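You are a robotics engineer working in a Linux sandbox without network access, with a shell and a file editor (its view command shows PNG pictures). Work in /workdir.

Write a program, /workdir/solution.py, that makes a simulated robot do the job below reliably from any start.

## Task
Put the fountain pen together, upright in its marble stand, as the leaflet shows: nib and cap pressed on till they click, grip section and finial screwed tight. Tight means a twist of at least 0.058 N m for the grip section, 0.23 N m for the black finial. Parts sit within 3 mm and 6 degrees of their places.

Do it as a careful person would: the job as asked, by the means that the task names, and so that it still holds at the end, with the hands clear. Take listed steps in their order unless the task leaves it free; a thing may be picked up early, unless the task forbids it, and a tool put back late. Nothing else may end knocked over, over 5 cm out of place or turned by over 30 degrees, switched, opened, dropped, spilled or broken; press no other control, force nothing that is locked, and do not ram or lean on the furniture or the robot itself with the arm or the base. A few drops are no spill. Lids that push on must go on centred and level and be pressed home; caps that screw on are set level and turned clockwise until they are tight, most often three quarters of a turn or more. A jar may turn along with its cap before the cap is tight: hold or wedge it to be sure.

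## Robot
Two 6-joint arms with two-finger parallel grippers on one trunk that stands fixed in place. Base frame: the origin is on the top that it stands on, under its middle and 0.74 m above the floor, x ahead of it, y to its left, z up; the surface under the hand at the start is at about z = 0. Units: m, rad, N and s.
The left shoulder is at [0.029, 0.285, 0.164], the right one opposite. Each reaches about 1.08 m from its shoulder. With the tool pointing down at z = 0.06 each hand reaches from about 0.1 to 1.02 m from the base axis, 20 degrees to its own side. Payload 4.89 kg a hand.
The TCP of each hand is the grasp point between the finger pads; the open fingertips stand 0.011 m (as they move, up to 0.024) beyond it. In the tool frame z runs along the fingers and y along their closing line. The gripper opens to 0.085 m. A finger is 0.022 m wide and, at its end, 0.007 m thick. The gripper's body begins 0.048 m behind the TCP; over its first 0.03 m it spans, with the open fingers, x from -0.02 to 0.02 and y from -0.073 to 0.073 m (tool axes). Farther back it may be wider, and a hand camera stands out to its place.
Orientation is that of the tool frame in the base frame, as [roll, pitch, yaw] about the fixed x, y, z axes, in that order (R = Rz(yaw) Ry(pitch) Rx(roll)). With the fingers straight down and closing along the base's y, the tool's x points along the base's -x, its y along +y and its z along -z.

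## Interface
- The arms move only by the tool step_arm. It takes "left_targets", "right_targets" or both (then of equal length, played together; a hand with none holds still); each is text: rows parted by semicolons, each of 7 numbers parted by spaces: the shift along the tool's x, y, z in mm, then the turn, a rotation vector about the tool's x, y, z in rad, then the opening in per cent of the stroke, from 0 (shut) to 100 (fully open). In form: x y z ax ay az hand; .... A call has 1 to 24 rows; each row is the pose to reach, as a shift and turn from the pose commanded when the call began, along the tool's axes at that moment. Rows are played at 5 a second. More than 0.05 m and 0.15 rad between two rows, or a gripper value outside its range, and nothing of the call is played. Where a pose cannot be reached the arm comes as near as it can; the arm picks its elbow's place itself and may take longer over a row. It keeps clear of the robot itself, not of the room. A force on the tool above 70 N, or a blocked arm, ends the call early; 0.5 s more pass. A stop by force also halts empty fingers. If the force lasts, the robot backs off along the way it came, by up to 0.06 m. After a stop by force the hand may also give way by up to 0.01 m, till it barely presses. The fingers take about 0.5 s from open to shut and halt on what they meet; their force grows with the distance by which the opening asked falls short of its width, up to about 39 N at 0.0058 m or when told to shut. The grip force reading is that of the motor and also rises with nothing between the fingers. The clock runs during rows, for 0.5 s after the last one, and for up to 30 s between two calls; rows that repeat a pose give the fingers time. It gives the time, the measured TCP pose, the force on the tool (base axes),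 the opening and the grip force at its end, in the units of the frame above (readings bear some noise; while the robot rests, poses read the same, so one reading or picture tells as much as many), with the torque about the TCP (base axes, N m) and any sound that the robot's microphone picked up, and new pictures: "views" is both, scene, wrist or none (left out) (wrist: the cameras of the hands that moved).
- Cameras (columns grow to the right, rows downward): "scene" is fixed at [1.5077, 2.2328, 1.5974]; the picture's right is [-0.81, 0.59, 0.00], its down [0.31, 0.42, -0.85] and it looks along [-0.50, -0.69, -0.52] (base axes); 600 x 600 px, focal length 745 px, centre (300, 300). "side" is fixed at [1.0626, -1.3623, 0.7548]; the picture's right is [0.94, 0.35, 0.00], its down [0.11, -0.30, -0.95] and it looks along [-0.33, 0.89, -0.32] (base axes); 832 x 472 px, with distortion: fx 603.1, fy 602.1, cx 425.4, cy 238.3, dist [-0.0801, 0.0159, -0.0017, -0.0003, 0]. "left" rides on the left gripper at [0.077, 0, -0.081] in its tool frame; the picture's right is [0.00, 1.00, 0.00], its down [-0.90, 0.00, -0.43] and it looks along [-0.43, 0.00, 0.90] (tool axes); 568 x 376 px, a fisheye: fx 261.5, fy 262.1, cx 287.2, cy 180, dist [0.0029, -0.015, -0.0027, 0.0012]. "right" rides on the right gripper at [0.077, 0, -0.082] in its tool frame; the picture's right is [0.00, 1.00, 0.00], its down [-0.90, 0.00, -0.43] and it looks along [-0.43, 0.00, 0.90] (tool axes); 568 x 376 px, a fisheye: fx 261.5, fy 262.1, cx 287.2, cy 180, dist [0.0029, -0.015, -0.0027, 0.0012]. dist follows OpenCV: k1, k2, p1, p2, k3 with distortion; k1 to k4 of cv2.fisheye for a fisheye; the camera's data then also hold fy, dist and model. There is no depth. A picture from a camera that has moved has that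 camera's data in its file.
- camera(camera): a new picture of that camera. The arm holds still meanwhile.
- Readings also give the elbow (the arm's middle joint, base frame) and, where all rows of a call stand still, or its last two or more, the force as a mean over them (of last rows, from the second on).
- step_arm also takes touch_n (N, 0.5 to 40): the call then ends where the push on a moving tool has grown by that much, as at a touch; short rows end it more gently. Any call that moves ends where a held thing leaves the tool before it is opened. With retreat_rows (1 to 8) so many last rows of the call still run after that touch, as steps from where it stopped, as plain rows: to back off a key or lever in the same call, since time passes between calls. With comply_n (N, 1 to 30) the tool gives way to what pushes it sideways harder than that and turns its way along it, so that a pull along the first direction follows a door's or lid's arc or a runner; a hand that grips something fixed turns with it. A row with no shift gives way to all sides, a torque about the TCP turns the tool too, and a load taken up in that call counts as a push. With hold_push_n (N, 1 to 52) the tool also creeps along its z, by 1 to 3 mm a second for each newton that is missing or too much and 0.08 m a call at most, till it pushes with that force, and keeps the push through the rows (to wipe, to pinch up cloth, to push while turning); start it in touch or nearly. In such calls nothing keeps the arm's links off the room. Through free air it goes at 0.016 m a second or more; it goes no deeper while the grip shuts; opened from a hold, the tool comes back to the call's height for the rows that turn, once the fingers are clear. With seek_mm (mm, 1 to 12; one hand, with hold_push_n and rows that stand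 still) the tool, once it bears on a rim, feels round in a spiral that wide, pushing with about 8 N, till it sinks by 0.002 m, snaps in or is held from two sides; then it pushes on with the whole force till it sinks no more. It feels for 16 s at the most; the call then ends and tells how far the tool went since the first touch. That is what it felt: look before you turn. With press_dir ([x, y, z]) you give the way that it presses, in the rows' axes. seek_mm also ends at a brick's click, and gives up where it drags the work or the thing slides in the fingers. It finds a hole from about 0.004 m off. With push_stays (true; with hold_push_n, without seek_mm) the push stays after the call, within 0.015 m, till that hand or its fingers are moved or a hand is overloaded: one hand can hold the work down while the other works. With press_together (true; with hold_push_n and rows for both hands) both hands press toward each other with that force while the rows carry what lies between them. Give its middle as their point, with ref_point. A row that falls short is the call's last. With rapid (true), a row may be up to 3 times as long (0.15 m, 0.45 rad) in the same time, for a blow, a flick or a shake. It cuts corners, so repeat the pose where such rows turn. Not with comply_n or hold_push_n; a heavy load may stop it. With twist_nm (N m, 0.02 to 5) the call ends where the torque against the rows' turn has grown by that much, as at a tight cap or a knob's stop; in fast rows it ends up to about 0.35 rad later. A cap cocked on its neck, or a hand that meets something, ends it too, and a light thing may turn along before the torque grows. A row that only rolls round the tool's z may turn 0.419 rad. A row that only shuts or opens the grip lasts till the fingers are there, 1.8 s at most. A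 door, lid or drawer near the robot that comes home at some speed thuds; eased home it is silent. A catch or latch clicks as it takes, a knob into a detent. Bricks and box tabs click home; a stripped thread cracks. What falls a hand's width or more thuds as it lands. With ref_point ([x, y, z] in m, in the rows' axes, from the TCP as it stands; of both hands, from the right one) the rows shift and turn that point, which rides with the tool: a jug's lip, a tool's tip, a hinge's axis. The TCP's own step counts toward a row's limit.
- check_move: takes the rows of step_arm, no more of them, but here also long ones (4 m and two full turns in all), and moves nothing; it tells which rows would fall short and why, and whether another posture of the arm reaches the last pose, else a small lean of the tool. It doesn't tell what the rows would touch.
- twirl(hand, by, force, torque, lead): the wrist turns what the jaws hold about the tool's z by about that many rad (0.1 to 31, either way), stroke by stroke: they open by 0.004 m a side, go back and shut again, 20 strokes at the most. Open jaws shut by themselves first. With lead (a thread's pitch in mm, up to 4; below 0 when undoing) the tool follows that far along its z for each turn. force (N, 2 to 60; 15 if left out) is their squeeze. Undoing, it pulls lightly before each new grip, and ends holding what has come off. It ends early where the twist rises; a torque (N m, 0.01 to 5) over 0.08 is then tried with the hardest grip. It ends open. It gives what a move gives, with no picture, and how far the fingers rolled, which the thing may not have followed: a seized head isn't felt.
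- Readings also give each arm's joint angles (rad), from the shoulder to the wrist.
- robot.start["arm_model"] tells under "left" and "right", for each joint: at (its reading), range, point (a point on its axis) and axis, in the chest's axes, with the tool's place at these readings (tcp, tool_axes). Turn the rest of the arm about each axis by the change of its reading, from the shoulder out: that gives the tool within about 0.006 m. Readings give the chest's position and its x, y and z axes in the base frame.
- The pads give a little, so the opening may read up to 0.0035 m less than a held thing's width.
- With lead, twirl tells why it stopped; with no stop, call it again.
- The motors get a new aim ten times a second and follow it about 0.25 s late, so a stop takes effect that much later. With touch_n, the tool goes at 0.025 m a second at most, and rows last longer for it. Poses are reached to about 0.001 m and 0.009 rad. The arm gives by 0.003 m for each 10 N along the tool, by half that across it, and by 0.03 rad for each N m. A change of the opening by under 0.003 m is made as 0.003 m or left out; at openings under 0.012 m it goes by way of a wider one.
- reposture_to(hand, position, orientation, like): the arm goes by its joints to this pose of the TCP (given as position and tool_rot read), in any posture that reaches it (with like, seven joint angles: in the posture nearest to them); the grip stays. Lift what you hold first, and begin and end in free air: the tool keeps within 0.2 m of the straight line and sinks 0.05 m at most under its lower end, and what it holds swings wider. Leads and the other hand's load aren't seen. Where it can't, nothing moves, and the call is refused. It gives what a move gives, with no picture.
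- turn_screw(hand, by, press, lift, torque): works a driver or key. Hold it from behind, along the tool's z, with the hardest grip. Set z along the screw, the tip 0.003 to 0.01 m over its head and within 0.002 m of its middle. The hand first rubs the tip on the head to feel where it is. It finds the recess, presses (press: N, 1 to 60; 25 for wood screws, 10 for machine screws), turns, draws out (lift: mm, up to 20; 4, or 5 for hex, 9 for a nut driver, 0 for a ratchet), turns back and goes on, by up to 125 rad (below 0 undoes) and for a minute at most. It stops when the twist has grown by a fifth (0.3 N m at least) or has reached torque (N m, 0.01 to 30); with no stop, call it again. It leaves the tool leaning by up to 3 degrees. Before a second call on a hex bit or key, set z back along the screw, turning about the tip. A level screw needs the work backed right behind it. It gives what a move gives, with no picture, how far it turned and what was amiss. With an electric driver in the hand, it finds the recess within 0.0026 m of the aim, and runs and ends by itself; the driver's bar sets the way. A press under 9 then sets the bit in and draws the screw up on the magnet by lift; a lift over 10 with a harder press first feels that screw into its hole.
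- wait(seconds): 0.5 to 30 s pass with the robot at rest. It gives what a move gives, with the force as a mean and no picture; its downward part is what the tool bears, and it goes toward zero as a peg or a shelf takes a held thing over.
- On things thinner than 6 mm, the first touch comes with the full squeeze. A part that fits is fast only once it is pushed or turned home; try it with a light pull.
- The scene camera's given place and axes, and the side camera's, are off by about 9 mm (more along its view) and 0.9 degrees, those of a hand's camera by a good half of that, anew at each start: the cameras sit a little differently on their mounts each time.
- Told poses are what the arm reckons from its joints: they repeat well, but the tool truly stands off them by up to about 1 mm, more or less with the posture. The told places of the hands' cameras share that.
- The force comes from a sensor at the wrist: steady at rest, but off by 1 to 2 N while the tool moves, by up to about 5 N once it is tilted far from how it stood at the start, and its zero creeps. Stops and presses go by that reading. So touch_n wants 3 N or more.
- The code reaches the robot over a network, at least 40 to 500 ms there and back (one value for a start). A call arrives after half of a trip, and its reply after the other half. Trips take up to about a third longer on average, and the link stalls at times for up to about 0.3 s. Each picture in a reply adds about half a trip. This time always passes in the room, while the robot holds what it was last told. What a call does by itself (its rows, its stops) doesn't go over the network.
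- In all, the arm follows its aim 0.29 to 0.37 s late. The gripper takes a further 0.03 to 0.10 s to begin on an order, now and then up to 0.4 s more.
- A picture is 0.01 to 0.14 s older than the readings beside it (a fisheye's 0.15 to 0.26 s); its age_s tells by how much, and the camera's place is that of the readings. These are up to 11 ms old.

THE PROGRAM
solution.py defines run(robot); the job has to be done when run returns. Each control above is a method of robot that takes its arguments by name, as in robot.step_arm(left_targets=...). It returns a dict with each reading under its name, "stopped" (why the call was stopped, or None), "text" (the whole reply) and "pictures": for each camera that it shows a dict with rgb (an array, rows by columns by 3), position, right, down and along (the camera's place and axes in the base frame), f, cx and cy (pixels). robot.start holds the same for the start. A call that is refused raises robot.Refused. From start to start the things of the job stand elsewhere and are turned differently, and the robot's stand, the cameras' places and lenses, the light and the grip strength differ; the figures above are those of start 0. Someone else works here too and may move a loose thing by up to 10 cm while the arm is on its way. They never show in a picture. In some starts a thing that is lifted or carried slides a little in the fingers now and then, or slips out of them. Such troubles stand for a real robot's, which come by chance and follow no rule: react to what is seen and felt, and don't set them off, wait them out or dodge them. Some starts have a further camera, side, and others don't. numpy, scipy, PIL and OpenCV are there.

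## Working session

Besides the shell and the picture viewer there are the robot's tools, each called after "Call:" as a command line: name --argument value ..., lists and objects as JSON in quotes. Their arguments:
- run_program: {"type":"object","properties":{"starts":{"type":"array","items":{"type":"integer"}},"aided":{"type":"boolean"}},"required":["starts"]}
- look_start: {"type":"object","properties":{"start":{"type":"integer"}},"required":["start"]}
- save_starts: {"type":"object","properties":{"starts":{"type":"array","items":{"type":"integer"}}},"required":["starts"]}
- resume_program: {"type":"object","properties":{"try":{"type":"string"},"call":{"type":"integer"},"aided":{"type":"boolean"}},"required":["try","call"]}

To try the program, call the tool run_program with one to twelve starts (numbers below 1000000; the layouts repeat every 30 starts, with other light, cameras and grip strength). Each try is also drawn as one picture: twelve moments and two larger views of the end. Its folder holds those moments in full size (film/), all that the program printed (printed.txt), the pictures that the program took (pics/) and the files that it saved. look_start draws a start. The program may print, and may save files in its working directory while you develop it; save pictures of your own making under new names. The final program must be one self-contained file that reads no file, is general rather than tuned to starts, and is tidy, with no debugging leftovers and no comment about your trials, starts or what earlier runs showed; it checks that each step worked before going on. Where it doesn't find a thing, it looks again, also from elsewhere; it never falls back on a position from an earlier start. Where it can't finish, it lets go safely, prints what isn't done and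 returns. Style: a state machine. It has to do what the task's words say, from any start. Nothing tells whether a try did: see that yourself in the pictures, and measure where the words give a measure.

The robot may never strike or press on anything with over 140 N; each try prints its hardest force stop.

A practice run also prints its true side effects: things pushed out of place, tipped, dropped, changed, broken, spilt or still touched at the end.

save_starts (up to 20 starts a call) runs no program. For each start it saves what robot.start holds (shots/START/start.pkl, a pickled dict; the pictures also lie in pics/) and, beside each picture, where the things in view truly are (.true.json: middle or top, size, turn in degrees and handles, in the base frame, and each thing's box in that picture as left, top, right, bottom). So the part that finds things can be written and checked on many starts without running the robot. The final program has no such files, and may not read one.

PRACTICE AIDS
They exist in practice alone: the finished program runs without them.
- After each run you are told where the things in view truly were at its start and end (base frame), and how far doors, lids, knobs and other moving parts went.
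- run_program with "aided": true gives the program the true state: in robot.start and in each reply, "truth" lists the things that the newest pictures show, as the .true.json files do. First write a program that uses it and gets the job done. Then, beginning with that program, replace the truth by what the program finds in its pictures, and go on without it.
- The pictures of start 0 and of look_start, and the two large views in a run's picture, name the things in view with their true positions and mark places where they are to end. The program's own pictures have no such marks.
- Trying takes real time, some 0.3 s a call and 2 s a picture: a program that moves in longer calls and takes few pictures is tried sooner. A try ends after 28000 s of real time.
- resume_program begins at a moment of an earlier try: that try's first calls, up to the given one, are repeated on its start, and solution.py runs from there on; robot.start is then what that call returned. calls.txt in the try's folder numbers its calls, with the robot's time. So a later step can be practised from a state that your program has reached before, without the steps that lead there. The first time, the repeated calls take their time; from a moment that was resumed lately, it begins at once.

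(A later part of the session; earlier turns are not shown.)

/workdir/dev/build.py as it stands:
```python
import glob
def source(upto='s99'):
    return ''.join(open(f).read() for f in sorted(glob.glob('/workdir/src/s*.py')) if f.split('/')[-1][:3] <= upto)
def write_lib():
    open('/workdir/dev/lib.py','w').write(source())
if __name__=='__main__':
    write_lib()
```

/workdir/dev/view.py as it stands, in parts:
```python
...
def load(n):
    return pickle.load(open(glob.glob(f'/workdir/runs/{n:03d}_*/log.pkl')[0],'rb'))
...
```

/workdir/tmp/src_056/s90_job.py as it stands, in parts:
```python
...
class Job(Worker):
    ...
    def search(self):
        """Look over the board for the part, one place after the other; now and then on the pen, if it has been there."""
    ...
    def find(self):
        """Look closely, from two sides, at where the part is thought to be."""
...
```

Call:
run_program --starts '[62,69,78,84,88,68,61,66,67,71,72,76]' --aided true

```text
start 62: the program ran to its end; ended at 1529 s after 699 calls; force stops 0; side effects: none; picture: runs/056_start62/film.png
truly, at the start (base frame, m): pen barrel middle [0.545, -0.12, 0.053], turned 90.0 degrees; ink cartridge middle [0.545, -0.2, 0.05], turned 90.0 degrees; gold band middle [0.445, -0.12, 0.024], turned 90.0 degrees; pocket clip middle [0.579, 0.088, 0.018], turned 168.0 degrees; grip section middle [0.532, 0.006, 0.016], turned -11.0 degrees; gold nib middle [0.356, 0.203, 0.014], turned -41.0 degrees; teal pen cap middle [0.598, 0.164, 0.019], turned 45.0 degrees; black finial middle [0.453, 0.105, 0.018], turned -90.0 degrees; marble pen stand middle [0.455, 0.0, 0.035], turned 90.0 degrees; fountain pen board middle [0.465, 0.0, 0.03], turned 90.0 degrees
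truly, at the end (base frame, m): pen barrel middle [0.455, 0.0, 0.075], turned 134.0 degrees; ink cartridge middle [0.456, 0.0, 0.084], turned 133.0 degrees; gold band middle [0.455, 0.0, 0.104], turned 134.0 degrees; pocket clip middle [0.457, 0.0, 0.154], turned 90.0 degrees; grip section middle [0.455, 0.0, 0.121], turned 94.0 degrees; teal pen cap middle [0.455, 0.0, 0.145], turned -122.0 degrees; black finial middle [0.455, 0.0, 0.185], turned -175.0 degrees
The pen is put together.
calls 699 clock 1528 real 3901 {'tion SEARCH': 2, 'tion LAY_DOWN': 1, 'nial LAY_DOWN': 3}

start 69: the program ran to its end; ended at 1267 s after 548 calls; force stops 0; side effects: none; picture: runs/056_start69/film.png
truly, at the start (base frame, m): pen barrel middle [0.595, -0.12, 0.053], turned 90.0 degrees; ink cartridge middle [0.595, -0.2, 0.05], turned 90.0 degrees; gold band middle [0.495, -0.12, 0.024], turned 90.0 degrees; pocket clip middle [0.531, -0.181, 0.018], turned -58.0 degrees; grip section middle [0.423, 0.134, 0.016], turned 0.0 degrees; gold nib middle [0.428, 0.09, 0.014], turned -87.0 degrees; teal pen cap middle [0.631, 0.109, 0.019], turned -65.0 degrees; black finial middle [0.622, 0.263, 0.018], turned -17.0 degrees; marble pen stand middle [0.505, 0.0, 0.035], turned 90.0 degrees; fountain pen board middle [0.515, 0.0, 0.03], turned 90.0 degrees
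truly, at the end (base frame, m): pen barrel middle [0.505, 0.0, 0.075], turned 136.0 degrees; ink cartridge middle [0.505, 0.0, 0.084], turned 136.0 degrees; gold band middle [0.506, 0.0, 0.104], turned 153.0 degrees; pocket clip middle [0.507, 0.0, 0.154], turned 90.0 degrees; grip section middle [0.505, 0.0, 0.121], turned 107.0 degrees; teal pen cap middle [0.505, 0.0, 0.145], turned -103.0 degrees; black finial middle [0.505, 0.0, 0.185], turned -42.0 degrees
The pen is put together.
calls 548 clock 1267 real 3328 {}

start 78: the program ran to its end; ended at 1275 s after 526 calls; force stops 0; side effects: none; picture: runs/056_start78/film.png
truly, at the start (base frame, m): pen barrel middle [0.595, -0.12, 0.053], turned 90.0 degrees; ink cartridge middle [0.595, -0.2, 0.05], turned 90.0 degrees; gold band middle [0.495, -0.12, 0.024], turned 90.0 degrees; pocket clip middle [0.66, 0.21, 0.018], turned 123.0 degrees; grip section middle [0.434, 0.053, 0.016], turned 15.0 degrees; gold nib middle [0.678, 0.072, 0.014], turned 61.0 degrees; teal pen cap middle [0.423, 0.224, 0.019], turned 7.0 degrees; black finial middle [0.551, 0.27, 0.018], turned 0.0 degrees; marble pen stand middle [0.505, 0.0, 0.035], turned 90.0 degrees; fountain pen board middle [0.515, 0.0, 0.03], turned 90.0 degrees; fountain pen leaflet middle [0.239, 0.0, 0.133], turned 90.0 degrees
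truly, at the end (base frame, m): pen barrel middle [0.506, 0.0, 0.075], turned 90.0 degrees; ink cartridge middle [0.506, 0.0, 0.084], turned 101.0 degrees; gold band middle [0.505, 0.0, 0.104], turned 89.0 degrees; pocket clip middle [0.507, 0.0, 0.154], turned 90.0 degrees; grip section middle [0.506, 0.0, 0.121], turned 41.0 degrees; gold nib middle [0.506, 0.0, 0.146], turned 89.0 degrees; teal pen cap middle [0.506, 0.0, 0.145], turned -121.0 degrees; black finial middle [0.506, 0.0, 0.185], turned -25.0 degrees
The pen is put together.
calls 526 clock 1275 real 3389 {}

start 84: the program ran to its end; ended at 1141 s after 533 calls; force stops 0; side effects: none; picture: runs/056_start84/film.png
truly, at the start (base frame, m): pen barrel middle [0.595, -0.12, 0.053], turned 90.0 degrees; ink cartridge middle [0.595, -0.2, 0.05], turned 90.0 degrees; gold band middle [0.495, -0.12, 0.024], turned 90.0 degrees; pocket clip middle [0.417, -0.174, 0.018], turned 65.0 degrees; grip section middle [0.459, -0.239, 0.016], turned -39.0 degrees; gold nib middle [0.557, 0.071, 0.014], turned 60.0 degrees; teal pen cap middle [0.556, 0.153, 0.019], turned -150.0 degrees; black finial middle [0.4, -0.052, 0.018], turned 18.0 degrees; marble pen stand middle [0.505, 0.0, 0.035], turned 90.0 degrees; fountain pen board middle [0.515, 0.0, 0.03], turned 90.0 degrees; fountain pen leaflet middle [0.239, 0.0, 0.133], turned 90.0 degrees
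truly, at the end (base frame, m): pen barrel middle [0.506, 0.0, 0.075], turned 116.0 degrees; ink cartridge middle [0.506, -0.001, 0.084], turned 121.0 degrees; pocket clip middle [0.507, 0.0, 0.154], turned 90.0 degrees; grip section middle [0.506, 0.0, 0.121], turned -80.0 degrees; gold nib middle [0.506, 0.0, 0.146], turned 88.0 degrees; teal pen cap middle [0.506, 0.0, 0.145], turned -164.0 degrees; black finial middle [0.506, 0.0, 0.185], turned 19.0 degrees
The pen is put together.
calls 533 clock 1141 real 3207 {'tion LAY_DOWN': 1}

start 88: the program ran to its end; ended at 1318 s after 603 calls; force stops 0; side effects: none; picture: runs/056_start88/film.png
truly, at the start (base frame, m): pen barrel middle [0.545, -0.17, 0.053], turned 90.0 degrees; ink cartridge middle [0.545, -0.25, 0.05], turned 90.0 degrees; gold band middle [0.445, -0.17, 0.024], turned 90.0 degrees; pocket clip middle [0.556, 0.23, 0.018], turned -121.0 degrees; grip section middle [0.369, -0.175, 0.016], turned -32.0 degrees; gold nib middle [0.615, -0.224, 0.014], turned 26.0 degrees; teal pen cap middle [0.593, -0.091, 0.019], turned 57.0 degrees; black finial middle [0.469, 0.228, 0.018], turned -45.0 degrees; marble pen stand middle [0.455, -0.05, 0.035], turned 90.0 degrees; fountain pen board middle [0.465, -0.05, 0.03], turned 90.0 degrees; fountain pen leaflet middle [0.189, -0.05, 0.133], turned 90.0 degrees
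truly, at the end (base frame, m): pen barrel middle [0.455, -0.049, 0.075], turned 37.0 degrees; ink cartridge middle [0.456, -0.05, 0.084], turned 95.0 degrees; gold band middle [0.455, -0.049, 0.104], turned 39.0 degrees; pocket clip middle [0.457, -0.049, 0.154], turned 91.0 degrees; grip section middle [0.455, -0.049, 0.121], turned 81.0 degrees; teal pen cap middle [0.455, -0.049, 0.145], turned 101.0 degrees; black finial middle [0.455, -0.049, 0.185], turned -55.0 degrees
The pen is put together.
calls 603 clock 1318 real 3499 {'tion RECOVER': 1, 'tion SEARCH': 2, 'tion LAY_DOWN': 1, 'nib LAY_DOWN': 1}

start 68: the program ran to its end; ended at 1154 s after 510 calls; force stops 0; side effects: none; picture: runs/056_start68/film.png
truly, at the start (base frame, m): pen barrel middle [0.595, -0.02, 0.053], turned 90.0 degrees; ink cartridge middle [0.595, -0.1, 0.05], turned 90.0 degrees; gold band middle [0.495, -0.02, 0.024], turned 90.0 degrees; pocket clip middle [0.628, -0.069, 0.018], turned 10.0 degrees; grip section middle [0.589, 0.036, 0.016], turned 48.0 degrees; gold nib middle [0.568, 0.124, 0.014], turned -19.0 degrees; teal pen cap middle [0.65, 0.252, 0.019], turned 37.0 degrees; black finial middle [0.463, 0.333, 0.018], turned -105.0 degrees; marble pen stand middle [0.505, 0.1, 0.035], turned 90.0 degrees; fountain pen board middle [0.515, 0.1, 0.03], turned 90.0 degrees; fountain pen leaflet middle [0.239, 0.1, 0.133], turned 90.0 degrees
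truly, at the end (base frame, m): pen barrel middle [0.505, 0.099, 0.075], turned -112.0 degrees; ink cartridge middle [0.505, 0.099, 0.084], turned -109.0 degrees; gold band middle [0.505, 0.1, 0.104], turned -118.0 degrees; pocket clip middle [0.506, 0.099, 0.154], turned 90.0 degrees; grip section middle [0.505, 0.099, 0.121], turned 100.0 degrees; gold nib middle [0.505, 0.099, 0.146], turned 92.0 degrees; teal pen cap middle [0.505, 0.099, 0.145], turned 104.0 degrees; black finial middle [0.505, 0.099, 0.185], turned -98.0 degrees
The pen is put together.
calls 510 clock 1154 real 3257 {'nib LAY_DOWN': 1}

start 61: the program ran to its end; ended at 1185 s after 509 calls; force stops 0; side effects: none; picture: runs/056_start61/film.png
truly, at the start (base frame, m): pen barrel middle [0.595, -0.17, 0.053], turned 90.0 degrees; ink cartridge middle [0.595, -0.25, 0.05], turned 90.0 degrees; gold band middle [0.495, -0.17, 0.024], turned 90.0 degrees; pocket clip middle [0.424, -0.186, 0.018], turned 99.0 degrees; grip section middle [0.636, -0.06, 0.016], turned 74.0 degrees; gold nib middle [0.578, -0.104, 0.014], turned -60.0 degrees; teal pen cap middle [0.428, -0.006, 0.019], turned 127.0 degrees; black finial middle [0.604, 0.177, 0.018], turned 54.0 degrees; marble pen stand middle [0.505, -0.05, 0.035], turned 90.0 degrees; fountain pen board middle [0.515, -0.05, 0.03], turned 90.0 degrees; fountain pen leaflet middle [0.239, -0.05, 0.133], turned 90.0 degrees
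truly, at the end (base frame, m): pen barrel middle [0.505, -0.049, 0.075], turned 132.0 degrees; ink cartridge middle [0.505, -0.05, 0.084], turned 128.0 degrees; gold band middle [0.505, -0.05, 0.104], turned 132.0 degrees; pocket clip middle [0.506, -0.049, 0.154], turned 91.0 degrees; grip section middle [0.505, -0.049, 0.121], turned 94.0 degrees; gold nib middle [0.505, -0.049, 0.146], turned 90.0 degrees; teal pen cap middle [0.505, -0.049, 0.145], turned 168.0 degrees; black finial middle [0.505, -0.049, 0.185], turned 55.0 degrees
The pen is put together.
calls 509 clock 1185 real 3231 {}

start 66: the program ran to its end; ended at 1190 s after 545 calls; force stops 0; side effects: none; picture: runs/056_start66/film.png
truly, at the start (base frame, m): pen barrel middle [0.595, -0.07, 0.053], turned 90.0 degrees; ink cartridge middle [0.595, -0.15, 0.05], turned 90.0 degrees; gold band middle [0.495, -0.07, 0.024], turned 90.0 degrees; pocket clip middle [0.448, 0.184, 0.018], turned -130.0 degrees; grip section middle [0.592, 0.106, 0.016], turned 58.0 degrees; gold nib middle [0.538, 0.339, 0.014], turned -41.0 degrees; teal pen cap middle [0.61, 0.22, 0.019], turned 76.0 degrees; black finial middle [0.636, 0.048, 0.018], turned 139.0 degrees; marble pen stand middle [0.505, 0.05, 0.035], turned 90.0 degrees; fountain pen board middle [0.515, 0.05, 0.03], turned 90.0 degrees; fountain pen leaflet middle [0.239, 0.05, 0.133], turned 90.0 degrees
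truly, at the end (base frame, m): pen barrel middle [0.506, 0.049, 0.075], turned 98.0 degrees; ink cartridge middle [0.506, 0.049, 0.084], turned 100.0 degrees; gold band middle [0.506, 0.05, 0.104], turned 95.0 degrees; pocket clip middle [0.507, 0.05, 0.154], turned 91.0 degrees; grip section middle [0.506, 0.049, 0.121], turned -47.0 degrees; gold nib middle [0.506, 0.049, 0.146], turned 92.0 degrees; teal pen cap middle [0.506, 0.049, 0.145], turned -16.0 degrees; black finial middle [0.506, 0.049, 0.185], turned 146.0 degrees
The pen is put together.
calls 545 clock 1190 real 3321 {'nib SEARCH': 2, 'nib LAY_DOWN': 1}

start 67: the program ran to its end; ended at 1088 s after 556 calls; force stops 0; side effects: none; picture: runs/056_start67/film.png
truly, at the start (base frame, m): pen barrel middle [0.545, -0.02, 0.053], turned 90.0 degrees; ink cartridge middle [0.545, -0.1, 0.05], turned 90.0 degrees; gold band middle [0.445, -0.02, 0.024], turned 90.0 degrees; pocket clip middle [0.421, 0.276, 0.018], turned -53.0 degrees; grip section middle [0.484, -0.142, 0.016], turned 35.0 degrees; gold nib middle [0.594, 0.283, 0.014], turned 21.0 degrees; teal pen cap middle [0.571, 0.014, 0.019], turned -80.0 degrees; black finial middle [0.393, 0.019, 0.018], turned -178.0 degrees; marble pen stand middle [0.455, 0.1, 0.035], turned 90.0 degrees; fountain pen board middle [0.465, 0.1, 0.03], turned 90.0 degrees; fountain pen leaflet middle [0.189, 0.1, 0.133], turned 90.0 degrees
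truly, at the end (base frame, m): pen barrel middle [0.455, 0.1, 0.075], turned -159.0 degrees; ink cartridge middle [0.455, 0.1, 0.084], turned -163.0 degrees; gold band middle [0.455, 0.1, 0.104], turned -158.0 degrees; pocket clip middle [0.458, 0.1, 0.154], turned 90.0 degrees; grip section middle [0.455, 0.1, 0.121], turned 106.0 degrees; gold nib middle [0.455, 0.1, 0.146], turned 91.0 degrees; teal pen cap middle [0.455, 0.1, 0.145], turned -52.0 degrees; black finial middle [0.455, 0.1, 0.185], turned -177.0 degrees
The pen is put together.
calls 556 clock 1088 real 3084 {'nib LAY_DOWN': 1}

start 71: the program ran to its end; ended at 1212 s after 594 calls; force stops 0; side effects: none; picture: runs/056_start71/film.png
truly, at the start (base frame, m): pen barrel middle [0.545, -0.22, 0.053], turned 90.0 degrees; ink cartridge middle [0.545, -0.3, 0.05], turned 90.0 degrees; gold band middle [0.445, -0.22, 0.024], turned 90.0 degrees; pocket clip middle [0.537, -0.118, 0.018], turned -72.0 degrees; grip section middle [0.611, -0.074, 0.016], turned 42.0 degrees; gold nib middle [0.362, -0.244, 0.014], turned 42.0 degrees; teal pen cap middle [0.531, 0.204, 0.019], turned 57.0 degrees; black finial middle [0.48, 0.191, 0.018], turned -113.0 degrees; marble pen stand middle [0.455, -0.1, 0.035], turned 90.0 degrees; fountain pen board middle [0.465, -0.1, 0.03], turned 90.0 degrees; fountain pen leaflet middle [0.189, -0.1, 0.133], turned 90.0 degrees
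truly, at the end (base frame, m): pen barrel middle [0.455, -0.1, 0.075], turned 140.0 degrees; ink cartridge middle [0.455, -0.1, 0.084], turned 145.0 degrees; gold band middle [0.456, -0.1, 0.104], turned 139.0 degrees; pocket clip middle [0.457, -0.1, 0.154], turned 91.0 degrees; grip section middle [0.455, -0.1, 0.121], turned 65.0 degrees; teal pen cap middle [0.455, -0.1, 0.145], turned -145.0 degrees; black finial middle [0.455, -0.1, 0.185], turned -97.0 degrees
The pen is put together.
calls 594 clock 1212 real 3242 {'clip LAY_DOWN': 1}

start 72: the program ran to its end; ended at 1173 s after 548 calls; force stops 0; side effects: none; picture: runs/056_start72/film.png
truly, at the start (base frame, m): pen barrel middle [0.545, -0.02, 0.053], turned 90.0 degrees; ink cartridge middle [0.545, -0.1, 0.05], turned 90.0 degrees; gold band middle [0.445, -0.02, 0.024], turned 90.0 degrees; pocket clip middle [0.393, 0.234, 0.018], turned 57.0 degrees; grip section middle [0.508, -0.077, 0.016], turned -53.0 degrees; gold nib middle [0.511, 0.369, 0.014], turned -78.0 degrees; teal pen cap middle [0.594, 0.016, 0.019], turned -80.0 degrees; black finial middle [0.585, 0.35, 0.018], turned 35.0 degrees; marble pen stand middle [0.455, 0.1, 0.035], turned 90.0 degrees; fountain pen board middle [0.465, 0.1, 0.03], turned 90.0 degrees
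truly, at the end (base frame, m): pen barrel middle [0.455, 0.1, 0.075], turned -144.0 degrees; ink cartridge middle [0.455, 0.1, 0.084], turned -142.0 degrees; gold band middle [0.455, 0.1, 0.104], turned -147.0 degrees; pocket clip middle [0.457, 0.1, 0.154], turned 90.0 degrees; grip section middle [0.455, 0.1, 0.121], turned 120.0 degrees; gold nib middle [0.455, 0.1, 0.146], turned 91.0 degrees; teal pen cap middle [0.455, 0.1, 0.145], turned 137.0 degrees; black finial middle [0.455, 0.1, 0.185], turned 43.0 degrees
The pen is put together.
calls 548 clock 1173 real 3260 {'nial LAY_DOWN': 1}

start 76: the program ran to its end; ended at 1444 s after 608 calls; force stops 0; side effects: none; picture: runs/056_start76/film.png
truly, at the start (base frame, m): pen barrel middle [0.545, -0.02, 0.053], turned 90.0 degrees; ink cartridge middle [0.545, -0.1, 0.05], turned 90.0 degrees; gold band middle [0.445, -0.02, 0.024], turned 90.0 degrees; pocket clip middle [0.566, 0.153, 0.018], turned -165.0 degrees; grip section middle [0.455, -0.194, 0.016], turned -32.0 degrees; gold nib middle [0.593, 0.339, 0.014], turned -9.0 degrees; teal pen cap middle [0.571, 0.099, 0.019], turned -56.0 degrees; black finial middle [0.457, 0.33, 0.018], turned -54.0 degrees; marble pen stand middle [0.455, 0.1, 0.035], turned 90.0 degrees; fountain pen board middle [0.465, 0.1, 0.03], turned 90.0 degrees; fountain pen leaflet middle [0.189, 0.1, 0.133], turned 90.0 degrees
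truly, at the end (base frame, m): pen barrel middle [0.455, 0.1, 0.075], turned -135.0 degrees; ink cartridge middle [0.456, 0.1, 0.084], turned -161.0 degrees; gold band middle [0.456, 0.1, 0.104], turned -157.0 degrees; pocket clip middle [0.457, 0.1, 0.154], turned 90.0 degrees; grip section middle [0.455, 0.1, 0.121], turned 106.0 degrees; gold nib middle [0.455, 0.1, 0.146], turned 96.0 degrees; teal pen cap middle [0.455, 0.1, 0.145], turned -90.0 degrees; black finial middle [0.455, 0.1, 0.185], turned -43.0 degrees
The pen is put together.
calls 608 clock 1444 real 3665 {'band LAY_DOWN': 1}
```

```bash
cd /workdir/dev; cat ../tmp/sc.txt | sed 's/ p5[0-9]\/[0-9]*!!//g' | cut -c1-330; cat rel.py; cat lg.sh; cat job.py | head -120
```

```text
15 |rrel L0 a16/78 |idge R0 a11/84 |band R0 a11/88 |tion R90 a11/94 H144/78/73 |nib L~ R90 a11/83 |cap L60 a11/88 p11/67 |clip R70 a11/109 f19/101 |nial L0 a11/95 r10/120 H156/82/116 s10/121 rows 3697 38s
16 |rrel L0 a16/78 |idge R0 a20/72 |band R0 a20/62 |tion R90 a11/94 H144/78/73 |nib R~ R90 a11/89 |cap R60 a11/102 |clip R70 a16/122 f23/91 |nial R0 a20/60 r19/101 H162/90/116 s10/121 rows 3537 106s
17 |rrel R0 a16/78 |idge R15 a11/88 |band R0 a11/101 |tion L90 a11/94 H-144/78/73 |nib L90 a11/91 |cap L45 a11/82 |clip L45 a11/97 f23/90 |nial L0 a20/102 r19/101 H-162/90/116 s10/121 rows 3343 184s
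18 |rrel R0 a16/78 |idge R0 a11/78 |band R0 a13/96 |tion R45 a11/101 H-126/78/73 |nib L45 a11/89 p11/76 |cap L45 a11/84 p11/99 |clip L45 a16/100 f10/125 |nial L0 a11/97 r10/111 H119/90/110 s10/112 rows 3130 52s
19 |rrel R0 a16/78 |idge R15 a11/88 |band R0 a11/101 |tion L90 a11/92 H-144/78/73 |nib L90 a11/91 |cap L45 a11/82 |clip L70 a16/119 f23/77 |nial L0 a20/90 r19/101 H-162/90/116 s10/121 rows 3500 76s
20 |rrel R0 a16/78 |idge R15 a11/88 |band R0 a11/101 |tion L45 a13/99 H-144/78/73 |nib L90 a11/91 |cap L60 a16/87 |clip L45 a11/97 f23/90 |nial R0 a11/94 r10/120 H-162/90/116 s10/121 rows 3414 75s
21 |rrel R0 a16/78 |idge R0 a11/78 |band R0 a13/96 |tion L90 a11/84 H-126/78/73 |nib R45 a13/50 p13/28!! |cap UNREACH:cap PICK [-0.22 -0.    2.8   2.8   0.79  1.57] L45 a11/88 |clip SHOVE L~ R70 a11/93 f10/125 |nial L0 a11/92 r10/111 H-120/90/110 s10/112 rows 3662 105s
22 |rrel R0 a16/78 |idge R0 a11/78 |band R0 a13/96 |tion L90 a11/84 H-126/78/73 |nib L90 a11/89 p11/81 |cap L75 a11/84 p11/80 |clip L70 a11/100 f10/108 |nial L0 a11/92 r10/111 H-120/90/110 s10/112 rows 3364 30s
23 |rrel R0 a16/78 |idge R0 a11/78 |band R0 a13/96 |tion L90 a11/84 H-126/78/73 |nib L90 a11/89 p11/81 |cap L75 a11/90 p11/82 |clip R70 a11/93 f10/125 |nial R0 a11/100 r10/111 H-120/90/110 s10/112 rows 3420 32s
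24 |rrel R0 a16/78 |idge R0 a11/78 |band R0 a13/96 |tion R45 a11/101 H-126/78/73 |nib R45 a20/97 p60/41!! |cap L45 a11/84 p11/99 |clip R45 a11/122 f10/114 |nial R0 a11/54 r10/111 H119/90/110 s10/112 rows 3256 58s
25 |rrel R0 a20/72 |idge R0 a11/63 |band R0 a25/90 |tion R90 a11/94 H144/78/73 |nib R90 a11/93 |cap R75 a11/95 p11/49 |clip R45 a11/121 f23/92 |nial R0 a20/109 r20/53 H162/90/116 s10/119 rows 3361 120s
26 |rrel R0 a20/72 |idge R0 a11/63 |band R0 a25/90 |tion R75 a11/90 H144/78/73 |nib R~ R90 a11/93 |cap R75 a11/95 p11/49 |clip R70 a11/109 f23/90 |nial L~ L0 a11/97 r10/118 H162/90/116 s10/119 rows 3800 56s
27 |rrel L0 a20/72 |idge R0 a11/75 |band R0 a11/101 |tion L90 a11/85 H-144/78/73 |nib L~ L90 a11/96 |cap L45 a11/67 |clip L90 a11/91 f24/102 |nial L0 a20/93 r23/89 H-162/90/116 s10/119 rows 3591 86s
28 |rrel L0 a20/72 |idge R0 a11/75 |band R0 a11/101 |tion L90 a11/85 H-144/78/73 |nib L~ L90 a11/96 |cap L60 a11/58 p11/49 |clip L45 a20/107 f19/103 |nial L0 a11/85 r9/82 H-162/90/116 s10/119 rows 3595 71s
29 |rrel L0 a16/78 |idge R0 a11/84 |band R0 a11/88 |tion R90 a11/94 H144/78/73 |nib SHOVE R90 a11/83 |cap R60 a11/92 p11/49 |clip R45 a11/122 f19/104 |nial L0 a11/95 r10/120 H156/82/116 s10/121 rows 3505 43s
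"""relative yaws over a run: grip-barrel, nib-grip, cap-grip, clip-cap, finial-cap"""
import pickle,sys,glob
def w(a): return (a+180)%360-180
for run in sys.argv[1:]:
    V=pickle.load(open(glob.glob(f'/workdir/runs/{run}/truths.pkl')[0],'rb')); cur={}; print(run)
    for a,b,start in (('grip section','pen barrel','tion VERIFY'),('gold nib','grip section','nib FACE'),('teal pen cap','grip section','cap PRESS'),('pocket clip','teal pen cap','clip VERIFY'),('black finial','teal pen cap','nial VERIFY')):
        on=False; last=None; out=[]
        for d in V:
            on=on or d['tag']==start
            t={t['name']:t for t in d['truth'] or []}
            if on and a in t and b in t:
                k=w(t[a]['yaw']-t[b]['yaw'])
                if last is None or abs(w(k-last))>1.5: out.append('%s#%d %.0f'%(d['tag'],d['n'],k)); last=k
        print('   ',a[-4:],' | '.join(out))
# lg.sh run from-pattern lines
sed -n "/$2/,\$p" /workdir/runs/$1/log.txt | sed 's/ the force on the tool change//; s/  st \[[^]]*\]//; s/stopped in //; s/ r[0-9]*$//' | cut -c1-150 | head -${3:-40}
"""dev wrapper: logging, truth, state pickles.  solution.py: exec(open(job.py)); run=make(...)"""
import sys; sys.path.insert(0,'/workdir/dev')
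import build, pickle, time, glob, os, traceback, copy, io
exec(build.source())
np.set_printoptions(precision=4, suppress=True, linewidth=170)
NAMES={'barrel':'pen barrel','ink cartridge':'ink cartridge','gold band':'gold band','grip section':'grip section','gold nib':'gold nib','cap':'teal pen cap','pocket clip':'pocket clip','black finial':'black finial'}
class Pk(pickle.Pickler):
    def persistent_id(s,o):
        if isinstance(o,Part): return ('part',o.name)
        if isinstance(o,State): return ('state',o.name)
class Unpk(pickle.Unpickler):
    def persistent_load(s,i): return State[i[1]] if i[0]=='state' else next(p for p in PARTS if p.name==i[1])
SKIP=('rig','scene','mover','planner','n','log','t0','out','full','stop','truths','quiet')
def snapshot(j):
    return dict(job={k:(str(v) if isinstance(v,Exception) else v) for k,v in j.__dict__.items() if k not in SKIP and isinstance(v,(list,dict,tuple,str,int,float,np.ndarray,np.number,type(None),Exception,set))},
        scene=dict(j.scene.__dict__),rig={k:v for k,v in j.rig.__dict__.items() if k in('offset','mount','grey','opening','heard')},n=j.n)
def dumps(o):
    f=io.BytesIO(); Pk(f).dump(o); return f.getvalue()
def loads(b): return Unpk(io.BytesIO(b)).load()
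def restore(j,d):
    j.__dict__.update(d['job']); j.scene.__dict__.update(d['scene']); j.rig.__dict__.update(d['rig']); j.n=d['n']
    if j.scene.site is None: j.scene.site=j.scene.board
    j.rig.heard=[None,*re.findall('snap|pop',str(j.rig.heard))][-1]
_locate,_refine,_calibrate,_track=locate,refine,calibrate,track
def track(T,*a,**k):
    r=_track(T,*a,**k)
    if J and (r is None or r is not T): J.say('  TRACK',len(a[0]),None if r is None else ((r-T)[:2,3]*1e3).round(1))
    return r
J=None
def locate(scene,views,parts):
    r=_locate(scene,views,parts)
    if J: J.say('  seen '+', '.join('%s %.2f%s'%(p.name[-4:],m,J.err(p,T)) for p,(m,T) in r.items() if m>0.2 or p is J.part))
    return r
def calibrate(rig,scene,views):
    f=_calibrate(rig,scene,views)
    if J: J.say('  cal %.2f n%d'%(f.support()[0],len(views)),scene.board[:2,3],'off',(f.x[3:6]*1e3).round(1),(f.x[12:15]*1e3).round(1))
    return f
class Dev(Job):
    maxsearch,maxrecover=25,6
    def __init__(s,robot,stop=None):
        global J
        super().__init__(robot); J=s; s.n=0; s.log=[]; s.out=open('log.txt','w'); s.stop=stop; s.truths={}; s.full=[]; s.t0=time.time()
        call,look=s.rig.call,s.rig.look
        def counted(name,**k):
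            s.n+=1; r=call(name,**k)
            for t in r.get('truth') or []: s.truths[t['name']]=t
            if r.get('stopped') or r.get('heard'):
                h='left' if 'left_targets' in k else 'right'
                s.say('  #%d %s %s F%s T%s w%.1f'%(s.n,(r.get('stopped') or '')[:60],r.get('heard') or '',r[h+'_contact_force'],r[h+'_wrist_torque'],r[h+'_grip_width']*1e3))
            return r
        def looked(h,pts):
            v=look(h,pts); d=dict(v.__dict__); d.update(rgb=v.rgb.astype(np.uint8),image=None,maps=None,broad=None,grey=s.rig.grey[h],tools=dict(v.tools),n=s.n,truth=s.rig.read.get('truth'),tag=s.full[-1][0],snap=dumps(snapshot(s)))
            s.log.append((v if s.full[-1][0].endswith('SURVEY') else None,d)); return v
        rows=s.rig.rows
        def rowed(*a,**k):
            r=rows(*a,**k)
            if r==SHORT:
                Q=[s.rig.arms[h].joints(s.rig.tool(h),False) for h in HANDS]; A,B=[s.mover.swept(h,[s.rig.tool(h)]) for h in HANDS]
                D=np.linalg.norm(A[:,None,:3]-B[:,:3],axis=2)-A[:,3:]-B[:,3]; i,k=np.unravel_index(D.argmin(),D.shape)
                s.say('  #%d SHORT %s'%(s.n,a[0]),Q[0].round(2),Q[1].round(2),'pair',i,k,'%.0f'%(D.min()*1e3))
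            return r
        s.rig.call,s.rig.look,s.rig.rows=counted,looked,rowed
    def say(s,*a): print(*a,file=s.out,flush=True)
    def err(s,p,T):
        t=s.truths.get(NAMES[p.name])
        return '' if t is None else '(%.0f)'%(np.linalg.norm(p.middle(T)[:2]-t['centre'][:2])*1e3)
    def fit_pen(s,hand,part,guesses,*a,**k):
        before=s.scene.stand; f=super().fit_pen(hand,part,guesses,*a,**k); held=part not in s.scene.pen
        T=inv(f.axis)@f.tool@f.hold if held else f.pen[part]; t=s.truths.get(NAMES[part.name])
        txt=''
        if held: D=inv(s.scene.held[hand][1])@f.hold; txt='dhold %s %.0f'%((D[:3,3]*1e3).round(1),angle(D[:3,2],EZ))
        s.say('  fit #%d %.2f/%d all %.2f'%(s.n,*f.support_of(part),f.support()[0]),(T[:3,3]*1e3).round(1),'tilt %.1f spin %.0f'%(angle(T[:3,2],EZ),spin_of(T)),txt,'st',((s.scene.stand-before)[:2,3]*1e3).round(1),
              '' if t is None else 'TRUE z%.0f t%s y%s'%(t['foot_top_z'][0]*1e3-9,t['tilt'],t['yaw']-90))
        return f
    def take(s,part,g):
        s.say('  grasp %s %.1f %s open %.0f'%(g.hand,g.merit,g.style and tuple(round(float(x),4) for x in g.style),g.opening*1e3)); super().take(part,g); s.say('  w%.1f'%(s.rig.width(g.hand)*1e3))
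    def step(s,state):
        name=s.todo[0].name[-4:].strip() if s.todo and s.todo[0] else ''
        s.full.append((name+' '+state.name,s.n,dumps((state,snapshot(s)))))
        if (s.stop and s.stop(s,state)) or s.visits[State.SEARCH]>s.maxsearch or s.visits[State.RECOVER]>s.maxrecover: s.say('STOP'); print('DEV STOP',s.full[-1][0]); return State.DONE
        s.say('%s %s #%d t%.0f r%.0f'%(name,state.name,s.n,s.rig.read['clock'],time.time()-s.t0))
        r=super().step(state)
        if state is State.RELOCATE: s.say('  board',s.scene.board[:2,3],'%.1f'%spin_of(s.scene.board),'stand',s.scene.stand[:2,3],'%.1f'%spin_of(s.scene.stand))
        if r in(State.RECOVER,State.RELOCATE) and state is not State.RELOCATE: s.say('  TROUBLE',s.trouble if isinstance(s.trouble,Trouble) else ''.join(traceback.format_exception(s.trouble))[-900:])
        if state is State.SURVEY:
            for v,d in s.log: d['T']=d['T'] if v is None else v.T
            s.log=[(None,d) for v,d in s.log]
        return r
    def go(s,state):
        try:
            while state is not State.DONE: state=s.step(state)
        except Exception: s.say(traceback.format_exc()); print(traceback.format_exc()[-700:])
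        for v,d in s.log: d['T']=d['T'] if v is None else v.T
        D=[d for v,d in s.log]
        for k in range(0,len(D),40): pickle.dump(D[k:k+40],open('views%02d.pkl'%(k//40),'wb'))
        pickle.dump([{k:d[k] for k in('n','tag','hand','truth')} for d in D],open('truths.pkl','wb'))
        pickle.dump(dict(states=s.full,start={k:s.rig.robot.start[k] for k in('arm_model','chest position')}),open('states.pkl','wb'))
        odd=collections.Counter(t for t,_,_ in s.full if t.split()[-1] in('RECOVER','SEARCH','LAY_DOWN','SHOVE','GIVE_UP'))
        print('calls',s.n,'clock %.0f real %.0f'%(s.rig.read['clock'],time.time()-s.t0),dict(odd))
def make(resume=None,stop=None,only=None,tweak=None):
    def run(robot):
        state=State.SURVEY
        if resume:
            D=pickle.load(open(sorted(glob.glob(f'/workdir/runs/{resume[0]}*/states.pkl'),key=len)[0],'rb'))
            for k,v in D['start'].items(): robot.start.setdefault(k,v)
        j=Dev(robot,stop)
        if only:
            j.todo=[None]+only[int(os.getcwd().split('start')[-1].split('_')[0])%30]; j.stop=lambda j,state: state is State.INSERT
        if resume:
            state,d=loads([b for t,n,b in D['states'] if n==resume[1]][0]); restore(j,d)
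        if tweak: state=tweak(j) or state
        j.go(state)
    return run
```

View /workdir/runs/056_start62/film.png

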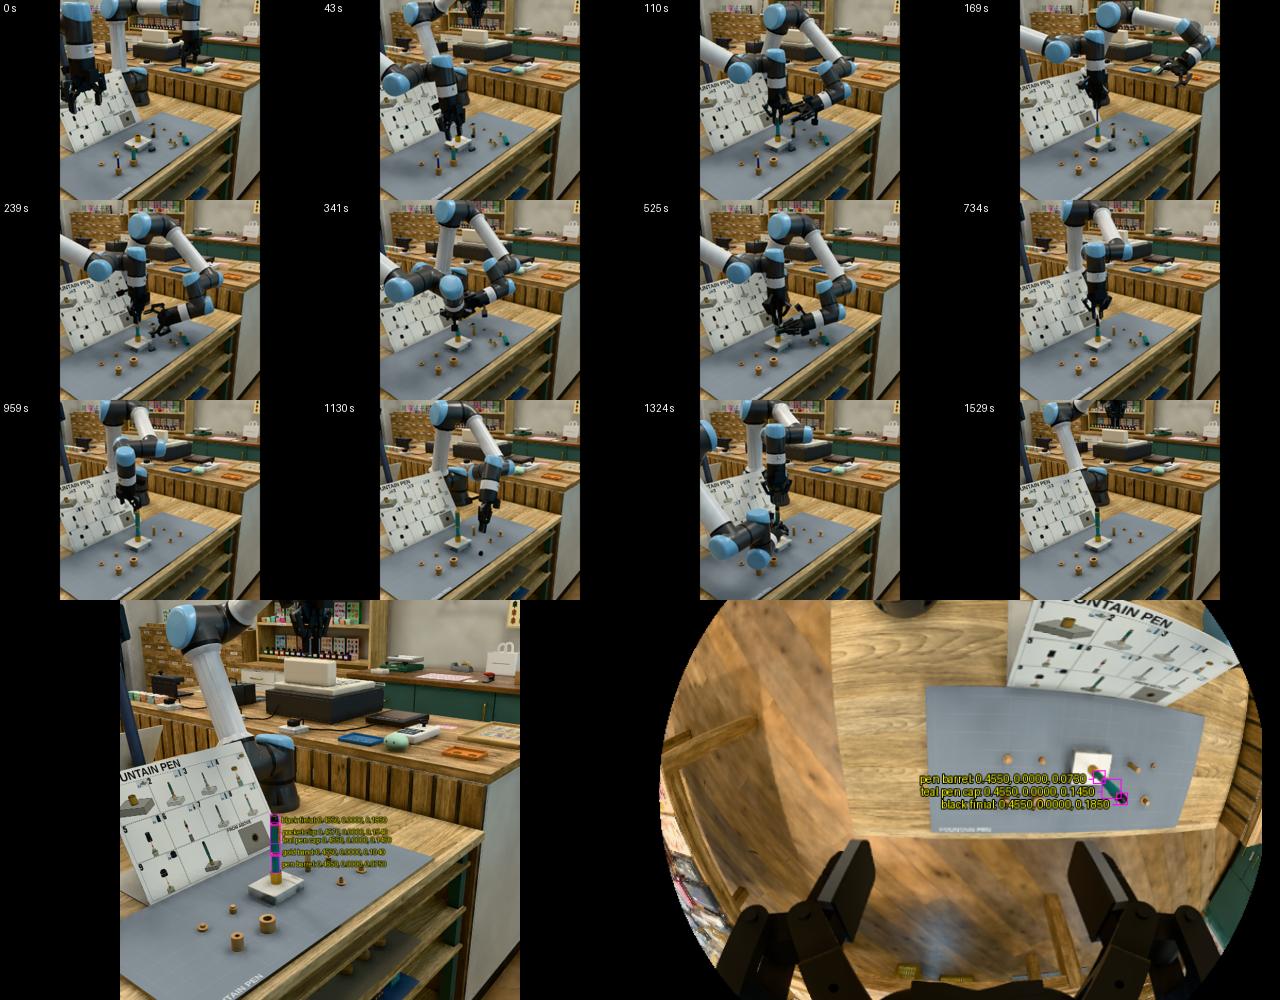

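```bash
cd /workdir/dev; python rel.py $(cd ../runs; ls -d 056_*) | grep -v "^    clip" | sed 's/tion /t/g; s/nial /f/g; s/VERIFY/V/g; s/SCREW/SC/g; s/SQUARE/SQ/g; s/FACE/F/g; s/#[0-9]*//g' | cut -c1-170; grep -h "TROUBLE\|pop\|SHORT\|TRACK" ../runs/056_*/log.txt | cut -c1-150
```

```text
056_start61
    ttV -36 | tSC -87 | nib FIND -38
     nib nib F -4
     cap cap PRESS 74
    ffV -112 | fSC 168 | fSC 87 | fSQ -112
056_start62
    ttV -25 | tSC -76 | nib FIND -40
     nib nib F 0
     cap cap PRESS 143
    ffV -44 | fSC -125 | fSC 155 | fSQ -53
056_start66
    ttV -146 | tSC 158 | nib FIND -145
     nib nib F 139
     cap cap PRESS 31
    ffV 156 | fSC 95 | fSC 34 | fSQ 162
056_start67
    ttV -95 | tSC -146 | nib FIND -95
     nib nib F -15
     cap cap PRESS -158
    ffV -125 | fSC 154 | fSC 74 | fSQ -126
056_start68
    ttV -135 | tSC 173 | nib FIND -148
     nib nib F -8
     cap cap PRESS 4
    ffV 153 | fSC 70 | fSC -10 | fSQ 158
056_start69
    ttV -45 | tSC -97 | nib FIND -46 | fV -29
     nib nib F -3
     cap cap PRESS 150
    ffV 63 | fSC -18 | fSC -98 | fSQ 61
056_start71
    ttV -74 | tSC -128 | nib FIND -75
     nib nib F 25
     cap cap PRESS 151
    ffV 52 | fSC -28 | fSC -109 | fSQ 48
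056_start72
    ttV -96 | tSC -148 | nib FIND -95
     nib nib F -30
     cap cap PRESS 16
    ffV -101 | fSC 179 | fSC 98 | fSQ -94
056_start76
    ttV -117 | tSC -167 | nib FIND -120
     nib nib F -9
     cap cap PRESS 164
    ffV 42 | fSC -39 | fSC -120 | fSQ 47
056_start78
    ttV -44 | tSC -96 | nib FIND -48
     nib nib F 47
     cap cap PRESS -163
    ffV 91 | fSC 11 | fSC -70 | fSQ 96
056_start84
    ttV 164 | tSC 113 | nib FIND 164
     nib nib F 168
     cap cap PRESS -83
    ffV -180 | fSC 102 | fSC 20 | fSQ -177
056_start88
    ttV -67 | tSC -120 | nib FIND -69 | fV 45
     nib nib F 24
     cap cap PRESS 20
    ffV -145 | fSC 135 | fSC 54 | fSQ -157
  TRACK 9 [ 1.2 -1.6]
  TROUBLE the left arm was stopped on its way: stopped in row 8 (left hand): the held thing left the tool; the commanded pose is now the measured one
```

```bash
cd /workdir/dev; cat yaws.py; python yaws.py 056_start88 2>&1 | tail -42 | cut -c1-170; bash lg.sh 056_start88 "^nial FIND" 40
```

```text
import pickle,sys,glob
for run in sys.argv[1:]:
    V=pickle.load(open(glob.glob(f'/workdir/runs/{run}/truths.pkl')[0],'rb')); last=None; out=[]; cur={}; on=False
    for d in V:
        on=on or d['tag']=='nib FACE'
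        for t in d['truth'] or []: cur[t['name']]=t['yaw']
        k=tuple(cur.get(n) for n in('pen barrel','gold nib','teal pen cap','pocket clip'))
        if on and d['hand']=='right' and (last is None or max(abs(a-b) for a,b in zip(k,last))>1.5) and d['tag'].split()[-1] not in('FIND','PICK','SEARCH'): out.append('%s#%d %s'%(d['tag'],d['n'],' '.join('%.0f'%x for x in k))); last=k
    print(run,' | '.join(out))
056_start88 nib FACE#319 92 47 57 -121 | nib FACE#336 135 90 57 -121 | cap ALIGN#357 135 90 85 -121 | clip ALIGN#401 135 90 86 59 | clip FACE#439 135 90 86 91 | nial VERI
nial FIND #439 t956
  seen nial 0.91(0)
nial PICK #444 t974
  grasp left 3.0 (0.0, 0.0, 0.003, 0.011) open 27
  w18.1
nial CARRY #450 t985
nial ALIGN #453 t1002
  fit #455 0.83/28 all 0.83 [ -1.5  -0.3 190.1] tilt 0.1 spin -0 dhold [-0.5  0.   0.4] 0 st [0.3 0.2] TRUE z189 t0 y-135.0
nial ALIGN #457 t1007
  fit #459 0.86/37 all 0.82 [  0.4   0.5 180.2] tilt 0.4 spin 0 dhold [-0.2  0.   0.3] 0 st [0.3 0.1] TRUE z179 t0 y-135.0
nial INSERT #467 t1016
nial VERIFY #470 t1022
  fit #472 0.79/105 all 0.82 [ -0.1  -0.1 172.8] tilt 0.2 spin 0 TRUE z173 t0 y-135.0
nial REFACE #472 t1022
  fit #478 0.92/84 all 0.77 [  0.3   0.2 161.8] tilt 0.4 spin -6 TRUE z122 t0 y-4.0
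nial REFACE #496 t1076
  fit #502 0.93/126 all 0.82 [  0.2   0.1 161.7] tilt 0.3 spin 1 TRUE z122 t0 y2.0
nial HOLD #502 t1098
  fit #509 0.73/76 all 0.83 [ -0.2   0.1 172.8] tilt 0.5 spin 0 TRUE z173 t0 y-135.0
nial SCREW #513 t1130
  fit #515 0.72/75 all 0.77 [ -0.1  -0.1 172.8] tilt 0.2 spin 0 TRUE z173 t0 y-135.0
nial SCREW #538 t1178
  fit #540 0.73/72 all 0.76 [ -0.7  -0.4 170.4] tilt 0.5 spin -0 TRUE z171 t0 y-216.0
nial SCREW #563 t1226
  fit #565 0.56/61 all 0.71 [ -0.2  -0.3 167.5] tilt 1.5 spin -0 TRUE z169 t1 y62.0
  #579 row 5 (right hand): the torque grew by the amount  F[-0.5, -0.4, 0.7] T[0.07, -0.13, -0.02] w18.4
nial TIGHTEN #580 t1259
  #581 row 22 (right hand): the torque grew by the amoun  F[-0.8, -0.4, 0.3] T[0.03, -0.11, -0.22] w18.1
nial SQUARE #586 t1276
  fit #590 0.87/122 all 0.80 [ -0.4   0.3 162.1] tilt 0.2 spin -9 TRUE z122 t0 y-9.0
nial SQUARE #598 t1303
  fit #601 0.85/156 all 0.80 [ -0.5   0.2 162.1] tilt 0.1 spin 0 TRUE z122 t0 y1.0
nial NEXT #601 t1305
 FINISH #601 t1305
```

```bash
cd /workdir/dev; cat > yw2.py <<'EOF'
import pickle,sys,glob
N=['pen barrel','gold band','ink cartridge','grip section','gold nib','teal pen cap','pocket clip','black finial']
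for run in sys.argv[2:]:
    V=pickle.load(open(glob.glob(f'/workdir/runs/{run}/truths.pkl')[0],'rb')); on=False; print(run,[n[-4:] for n in N]); last=None
    for d in V:
        on=on or d['tag']==sys.argv[1]
        t={t['name']:t for t in d['truth'] or []}
        k=' '.join('%5.0f'%t[n]['yaw'] if n in t else '    .' for n in N)
        if on and k!=last: print('%-13s#%d %s'%(d['tag'],d['n'],d['hand'][0]),k)
        last=k
EOF
python yw2.py "clip FACE" 056_start88 056_start69; sed -n 460,473p ../runs/056_start88/calls.txt | cut -c1-260
```

```text
056_start88 ['rrel', 'band', 'idge', 'tion', ' nib', ' cap', 'clip', 'nial']
clip FACE    #438 l   135   139   131    66    90    86    91   -45
nial VERIFY  #471 l    35    37    93    80   104   100    86   -45
nial REFACE  #501 l    35    37    93    80   104   100    92   -45
nial SCREW   #514 l    35    37    93    80   104   100    90   -45
nial SCREW   #539 l    34    36    92    79   103    99    89  -126
nial SCREW   #564 l    33    36    92    78   102    98    88   152
nial SQUARE  #589 l    27    30    85    72    96    92    81   -65
nial SQUARE  #600 l    37    39    95    81   106   101    91   -55
056_start69 ['rrel', 'band', 'idge', 'tion', ' nib', ' cap', 'clip', 'nial']
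nial ALIGN   #398 l   139   155   140    93    91  -117    90   -40
nial VERIFY  #410 l   136   152   136   107   104  -103    96   -40
nial REFACE  #426 l   136   152   136   107   104  -103    91   -40
nial SCREW   #472 l   135   152   135   107   104  -103    90  -121
nial SCREW   #490 l   135   152   135   107   104  -103    90   159
nial SQUARE  #519 l   133   149   133   104   102  -106    87   -45
nial SQUARE  #545 l   136   153   136   107   105  -103    90   -42
460 1009.4 s step_arm
461 1010.4 s step_arm
462 1011.4 s step_arm
463 1012.4 s step_arm
464 1013.4 s step_arm
465 1014.4 s step_arm
466 1015.4 s step_arm
467 1016.3 s step_arm
468 1017.9 s step_arm
469 1019.8 s step_arm
470 1021.6 s step_arm
471 1021.7 s camera
472 1021.9 s camera
473 1025.1 s step_arm
```

```bash
cd /workdir/dev; ls ../runs/*/truths.pkl | wc -l; cat > jolt.py <<'EOF'
import pickle,sys,glob,re
N=['pen barrel','gold band','ink cartridge','grip section','teal pen cap','pocket clip','black finial']
def w(a): return (a+180)%360-180
print([n[-4:] for n in N])
for f in sorted(sum([glob.glob(f'/workdir/runs/{r}*/truths.pkl') for r in sys.argv[1:]],[])):
    V=pickle.load(open(f,'rb')); cur={}; before=None
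    for d in V:
        if d['tag']=='nial VERIFY' and before is None: before=dict(cur); n0=d['n']
        if before and d['n']>n0+1: break
        for t in d['truth'] or []: cur[t['name']]=t
    if not before: continue
    log=open(f.replace('truths.pkl','log.txt')).read(); seg=log[log.index('nial FIND'):log.index('nial VERIFY')].split('\n')
    fit=[l for l in seg if l.startswith('  fit')][-1]; g=[l for l in seg if l.startswith('  grasp')][-1]
    ins=[l.strip()[:20]+l[l.find(' F['):][:50] for l in seg[[i for i,l in enumerate(seg) if 'INSERT' in l][-1]+1:] if l.strip()]
    print(f.split('/')[-2][:3],f.split('/')[-2][9:],' '.join('%4.0f'%w(cur[n]['yaw']-before[n]['yaw']) for n in N),g.split()[1][0],g.split()[3],re.search(r'tilt \S+',fit).group(),*ins)
EOF
python jolt.py 052 055 056
```

```text
26
['rrel', 'band', 'idge', 'tion', ' cap', 'clip', 'nial']
055 33   -1    0    0    0    0    0   -1 l (0.0, tilt 0.7
055 35    0    0    0    0    0    0    0 l (45.0, tilt 0.5
055 38    0    0    0    0    0    0   -1 l (0.0, tilt 0.4
055 39    0    0    0    0    0    0    1 l (0.0, tilt 0.3
055 40    0    0    0    0    0    0    1 l (0.0, tilt 0.0
055 44    0    0    0    0    1    1   -1 r (0.0, tilt 0.8
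055 47    0    0   -4    0    0   -7    0 l (0.0, tilt 0.3
055 48    0    0    0    0    0    0   -1 l (0.0, tilt 0.5
055 53    0    0    0    0    0    0    0 r (0.0, tilt 0.1
055 54    0    0    1    0    0    1    0 r (0.0, tilt 0.5
055 58    0    0    0    0    0   -2    0 l (0.0, tilt 0.9
056 61    0    0    0    0    0    0    1 l (0.0, tilt 0.6
056 62    0    0    0    0    0    0    0 l (45.0, tilt 0.5
056 66    0    0    0    0    0    0   -1 r (0.0, tilt 0.3
056 67    0    0    0    0    0   -1    0 l (0.0, tilt 1.1
056 68    0    0    0    0    0    0    0 l (0.0, tilt 0.2
056 69   -3   -3   -4   14   14    6    0 l (0.0, tilt 0.1
056 71    0    0    0    0    0    0    1 l (0.0, tilt 0.2
056 72    0    0    0    0    0   -2    0 l (0.0, tilt 0.6
056 76    0    0    0    0    0    0    0 r (0.0, tilt 0.3
056 78    0    0    0    1    0    0    0 l (0.0, tilt 0.2
056 84    0    0    0    0    0    0    0 r (0.0, tilt 0.2
056 88 -100 -102  -38   14   14   -5    0 l (0.0, tilt 0.4
```

```bash
cd /workdir; ls -lt --time-style=+%d_%H:%M dev/*.py | awk '{print $6,$7}' | sed 's/dev\///' | sed -n 1,60p | tr '\n' ' '; echo; ls -dlt --time-style=+%d_%H:%M runs/0[34]* | awk '{print $6,$7}' | sed 's/runs\///' | tr '\n' ' '
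```

```text
29_07:46 jolt.py 29_07:46 yw2.py 29_06:29 t9.py 29_06:12 sim.py 29_06:10 s6.py 29_06:10 s5.py 29_06:10 s4.py 29_06:09 s3.py 29_06:09 r9.py 29_06:08 s2.py 29_06:08 supp.py 29_06:08 s1.py 29_04:49 mk.py 29_04:48 spinerr.py 29_02:48 moved.py 29_02:48 yaws.py 29_02:48 rel.py 29_02:48 ld.py 29_02:48 job.py 29_02:43 r8.py 29_01:05 r6.py 29_01:05 h6.py 29_01:03 r7.py 29_00:51 h5.py 29_00:46 h4.py 29_00:32 h3.py 29_00:31 r5.py 29_00:24 r4.py 29_00:23 r3.py 29_00:23 r2.py 29_00:22 r1.py 29_00:12 h2.py 29_00:11 q7.py 29_00:11 lib.py 29_00:09 g9.py 29_00:09 g1.py 29_00:08 h1.py 29_00:03 q6.py 29_00:01 dry.py 28_20:45 q5.py 28_20:42 q4.py 28_20:41 q3.py 28_20:36 q2.py 28_20:36 q1.py 28_19:51 p12.py 28_19:30 p11.py 28_19:29 p10.py 28_19:19 p9.py 28_19:00 p8.py 28_18:59 p7.py 28_18:59 off.py 28_18:56 p6.py 28_18:56 p5.py 28_18:54 p4.py 28_18:53 p3.py 28_18:53 p2.py 28_18:52 p1.py 28_17:51 a1.py 28_17:50 ed.py 28_17:49 tl.py 
29_02:40 049_start7 29_02:40 048_start7 29_02:40 047_start6 29_02:40 046_start6 29_02:40 044_start11 29_02:40 043_start11 29_02:40 045_start11 29_02:40 041_start11 29_02:40 042_start11 29_02:40 036_start11 29_02:40 037_start11 29_02:40 034_start11 29_02:40 038_start11 29_02:40 039_start11 29_02:40 035_start11 29_02:40 040_start11 29_02:40 033_start11 29_02:40 032_start19 29_02:40 032_start16 29_02:40 032_start6 29_02:40 032_start1 29_02:40 032_start29 29_02:40 032_start11 29_02:40 032_start13 29_02:40 032_start7 29_02:40 031_start13 29_02:40 031_start7 29_02:40 031_start1 29_02:40 031_start22 29_02:40 030_start0 
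```

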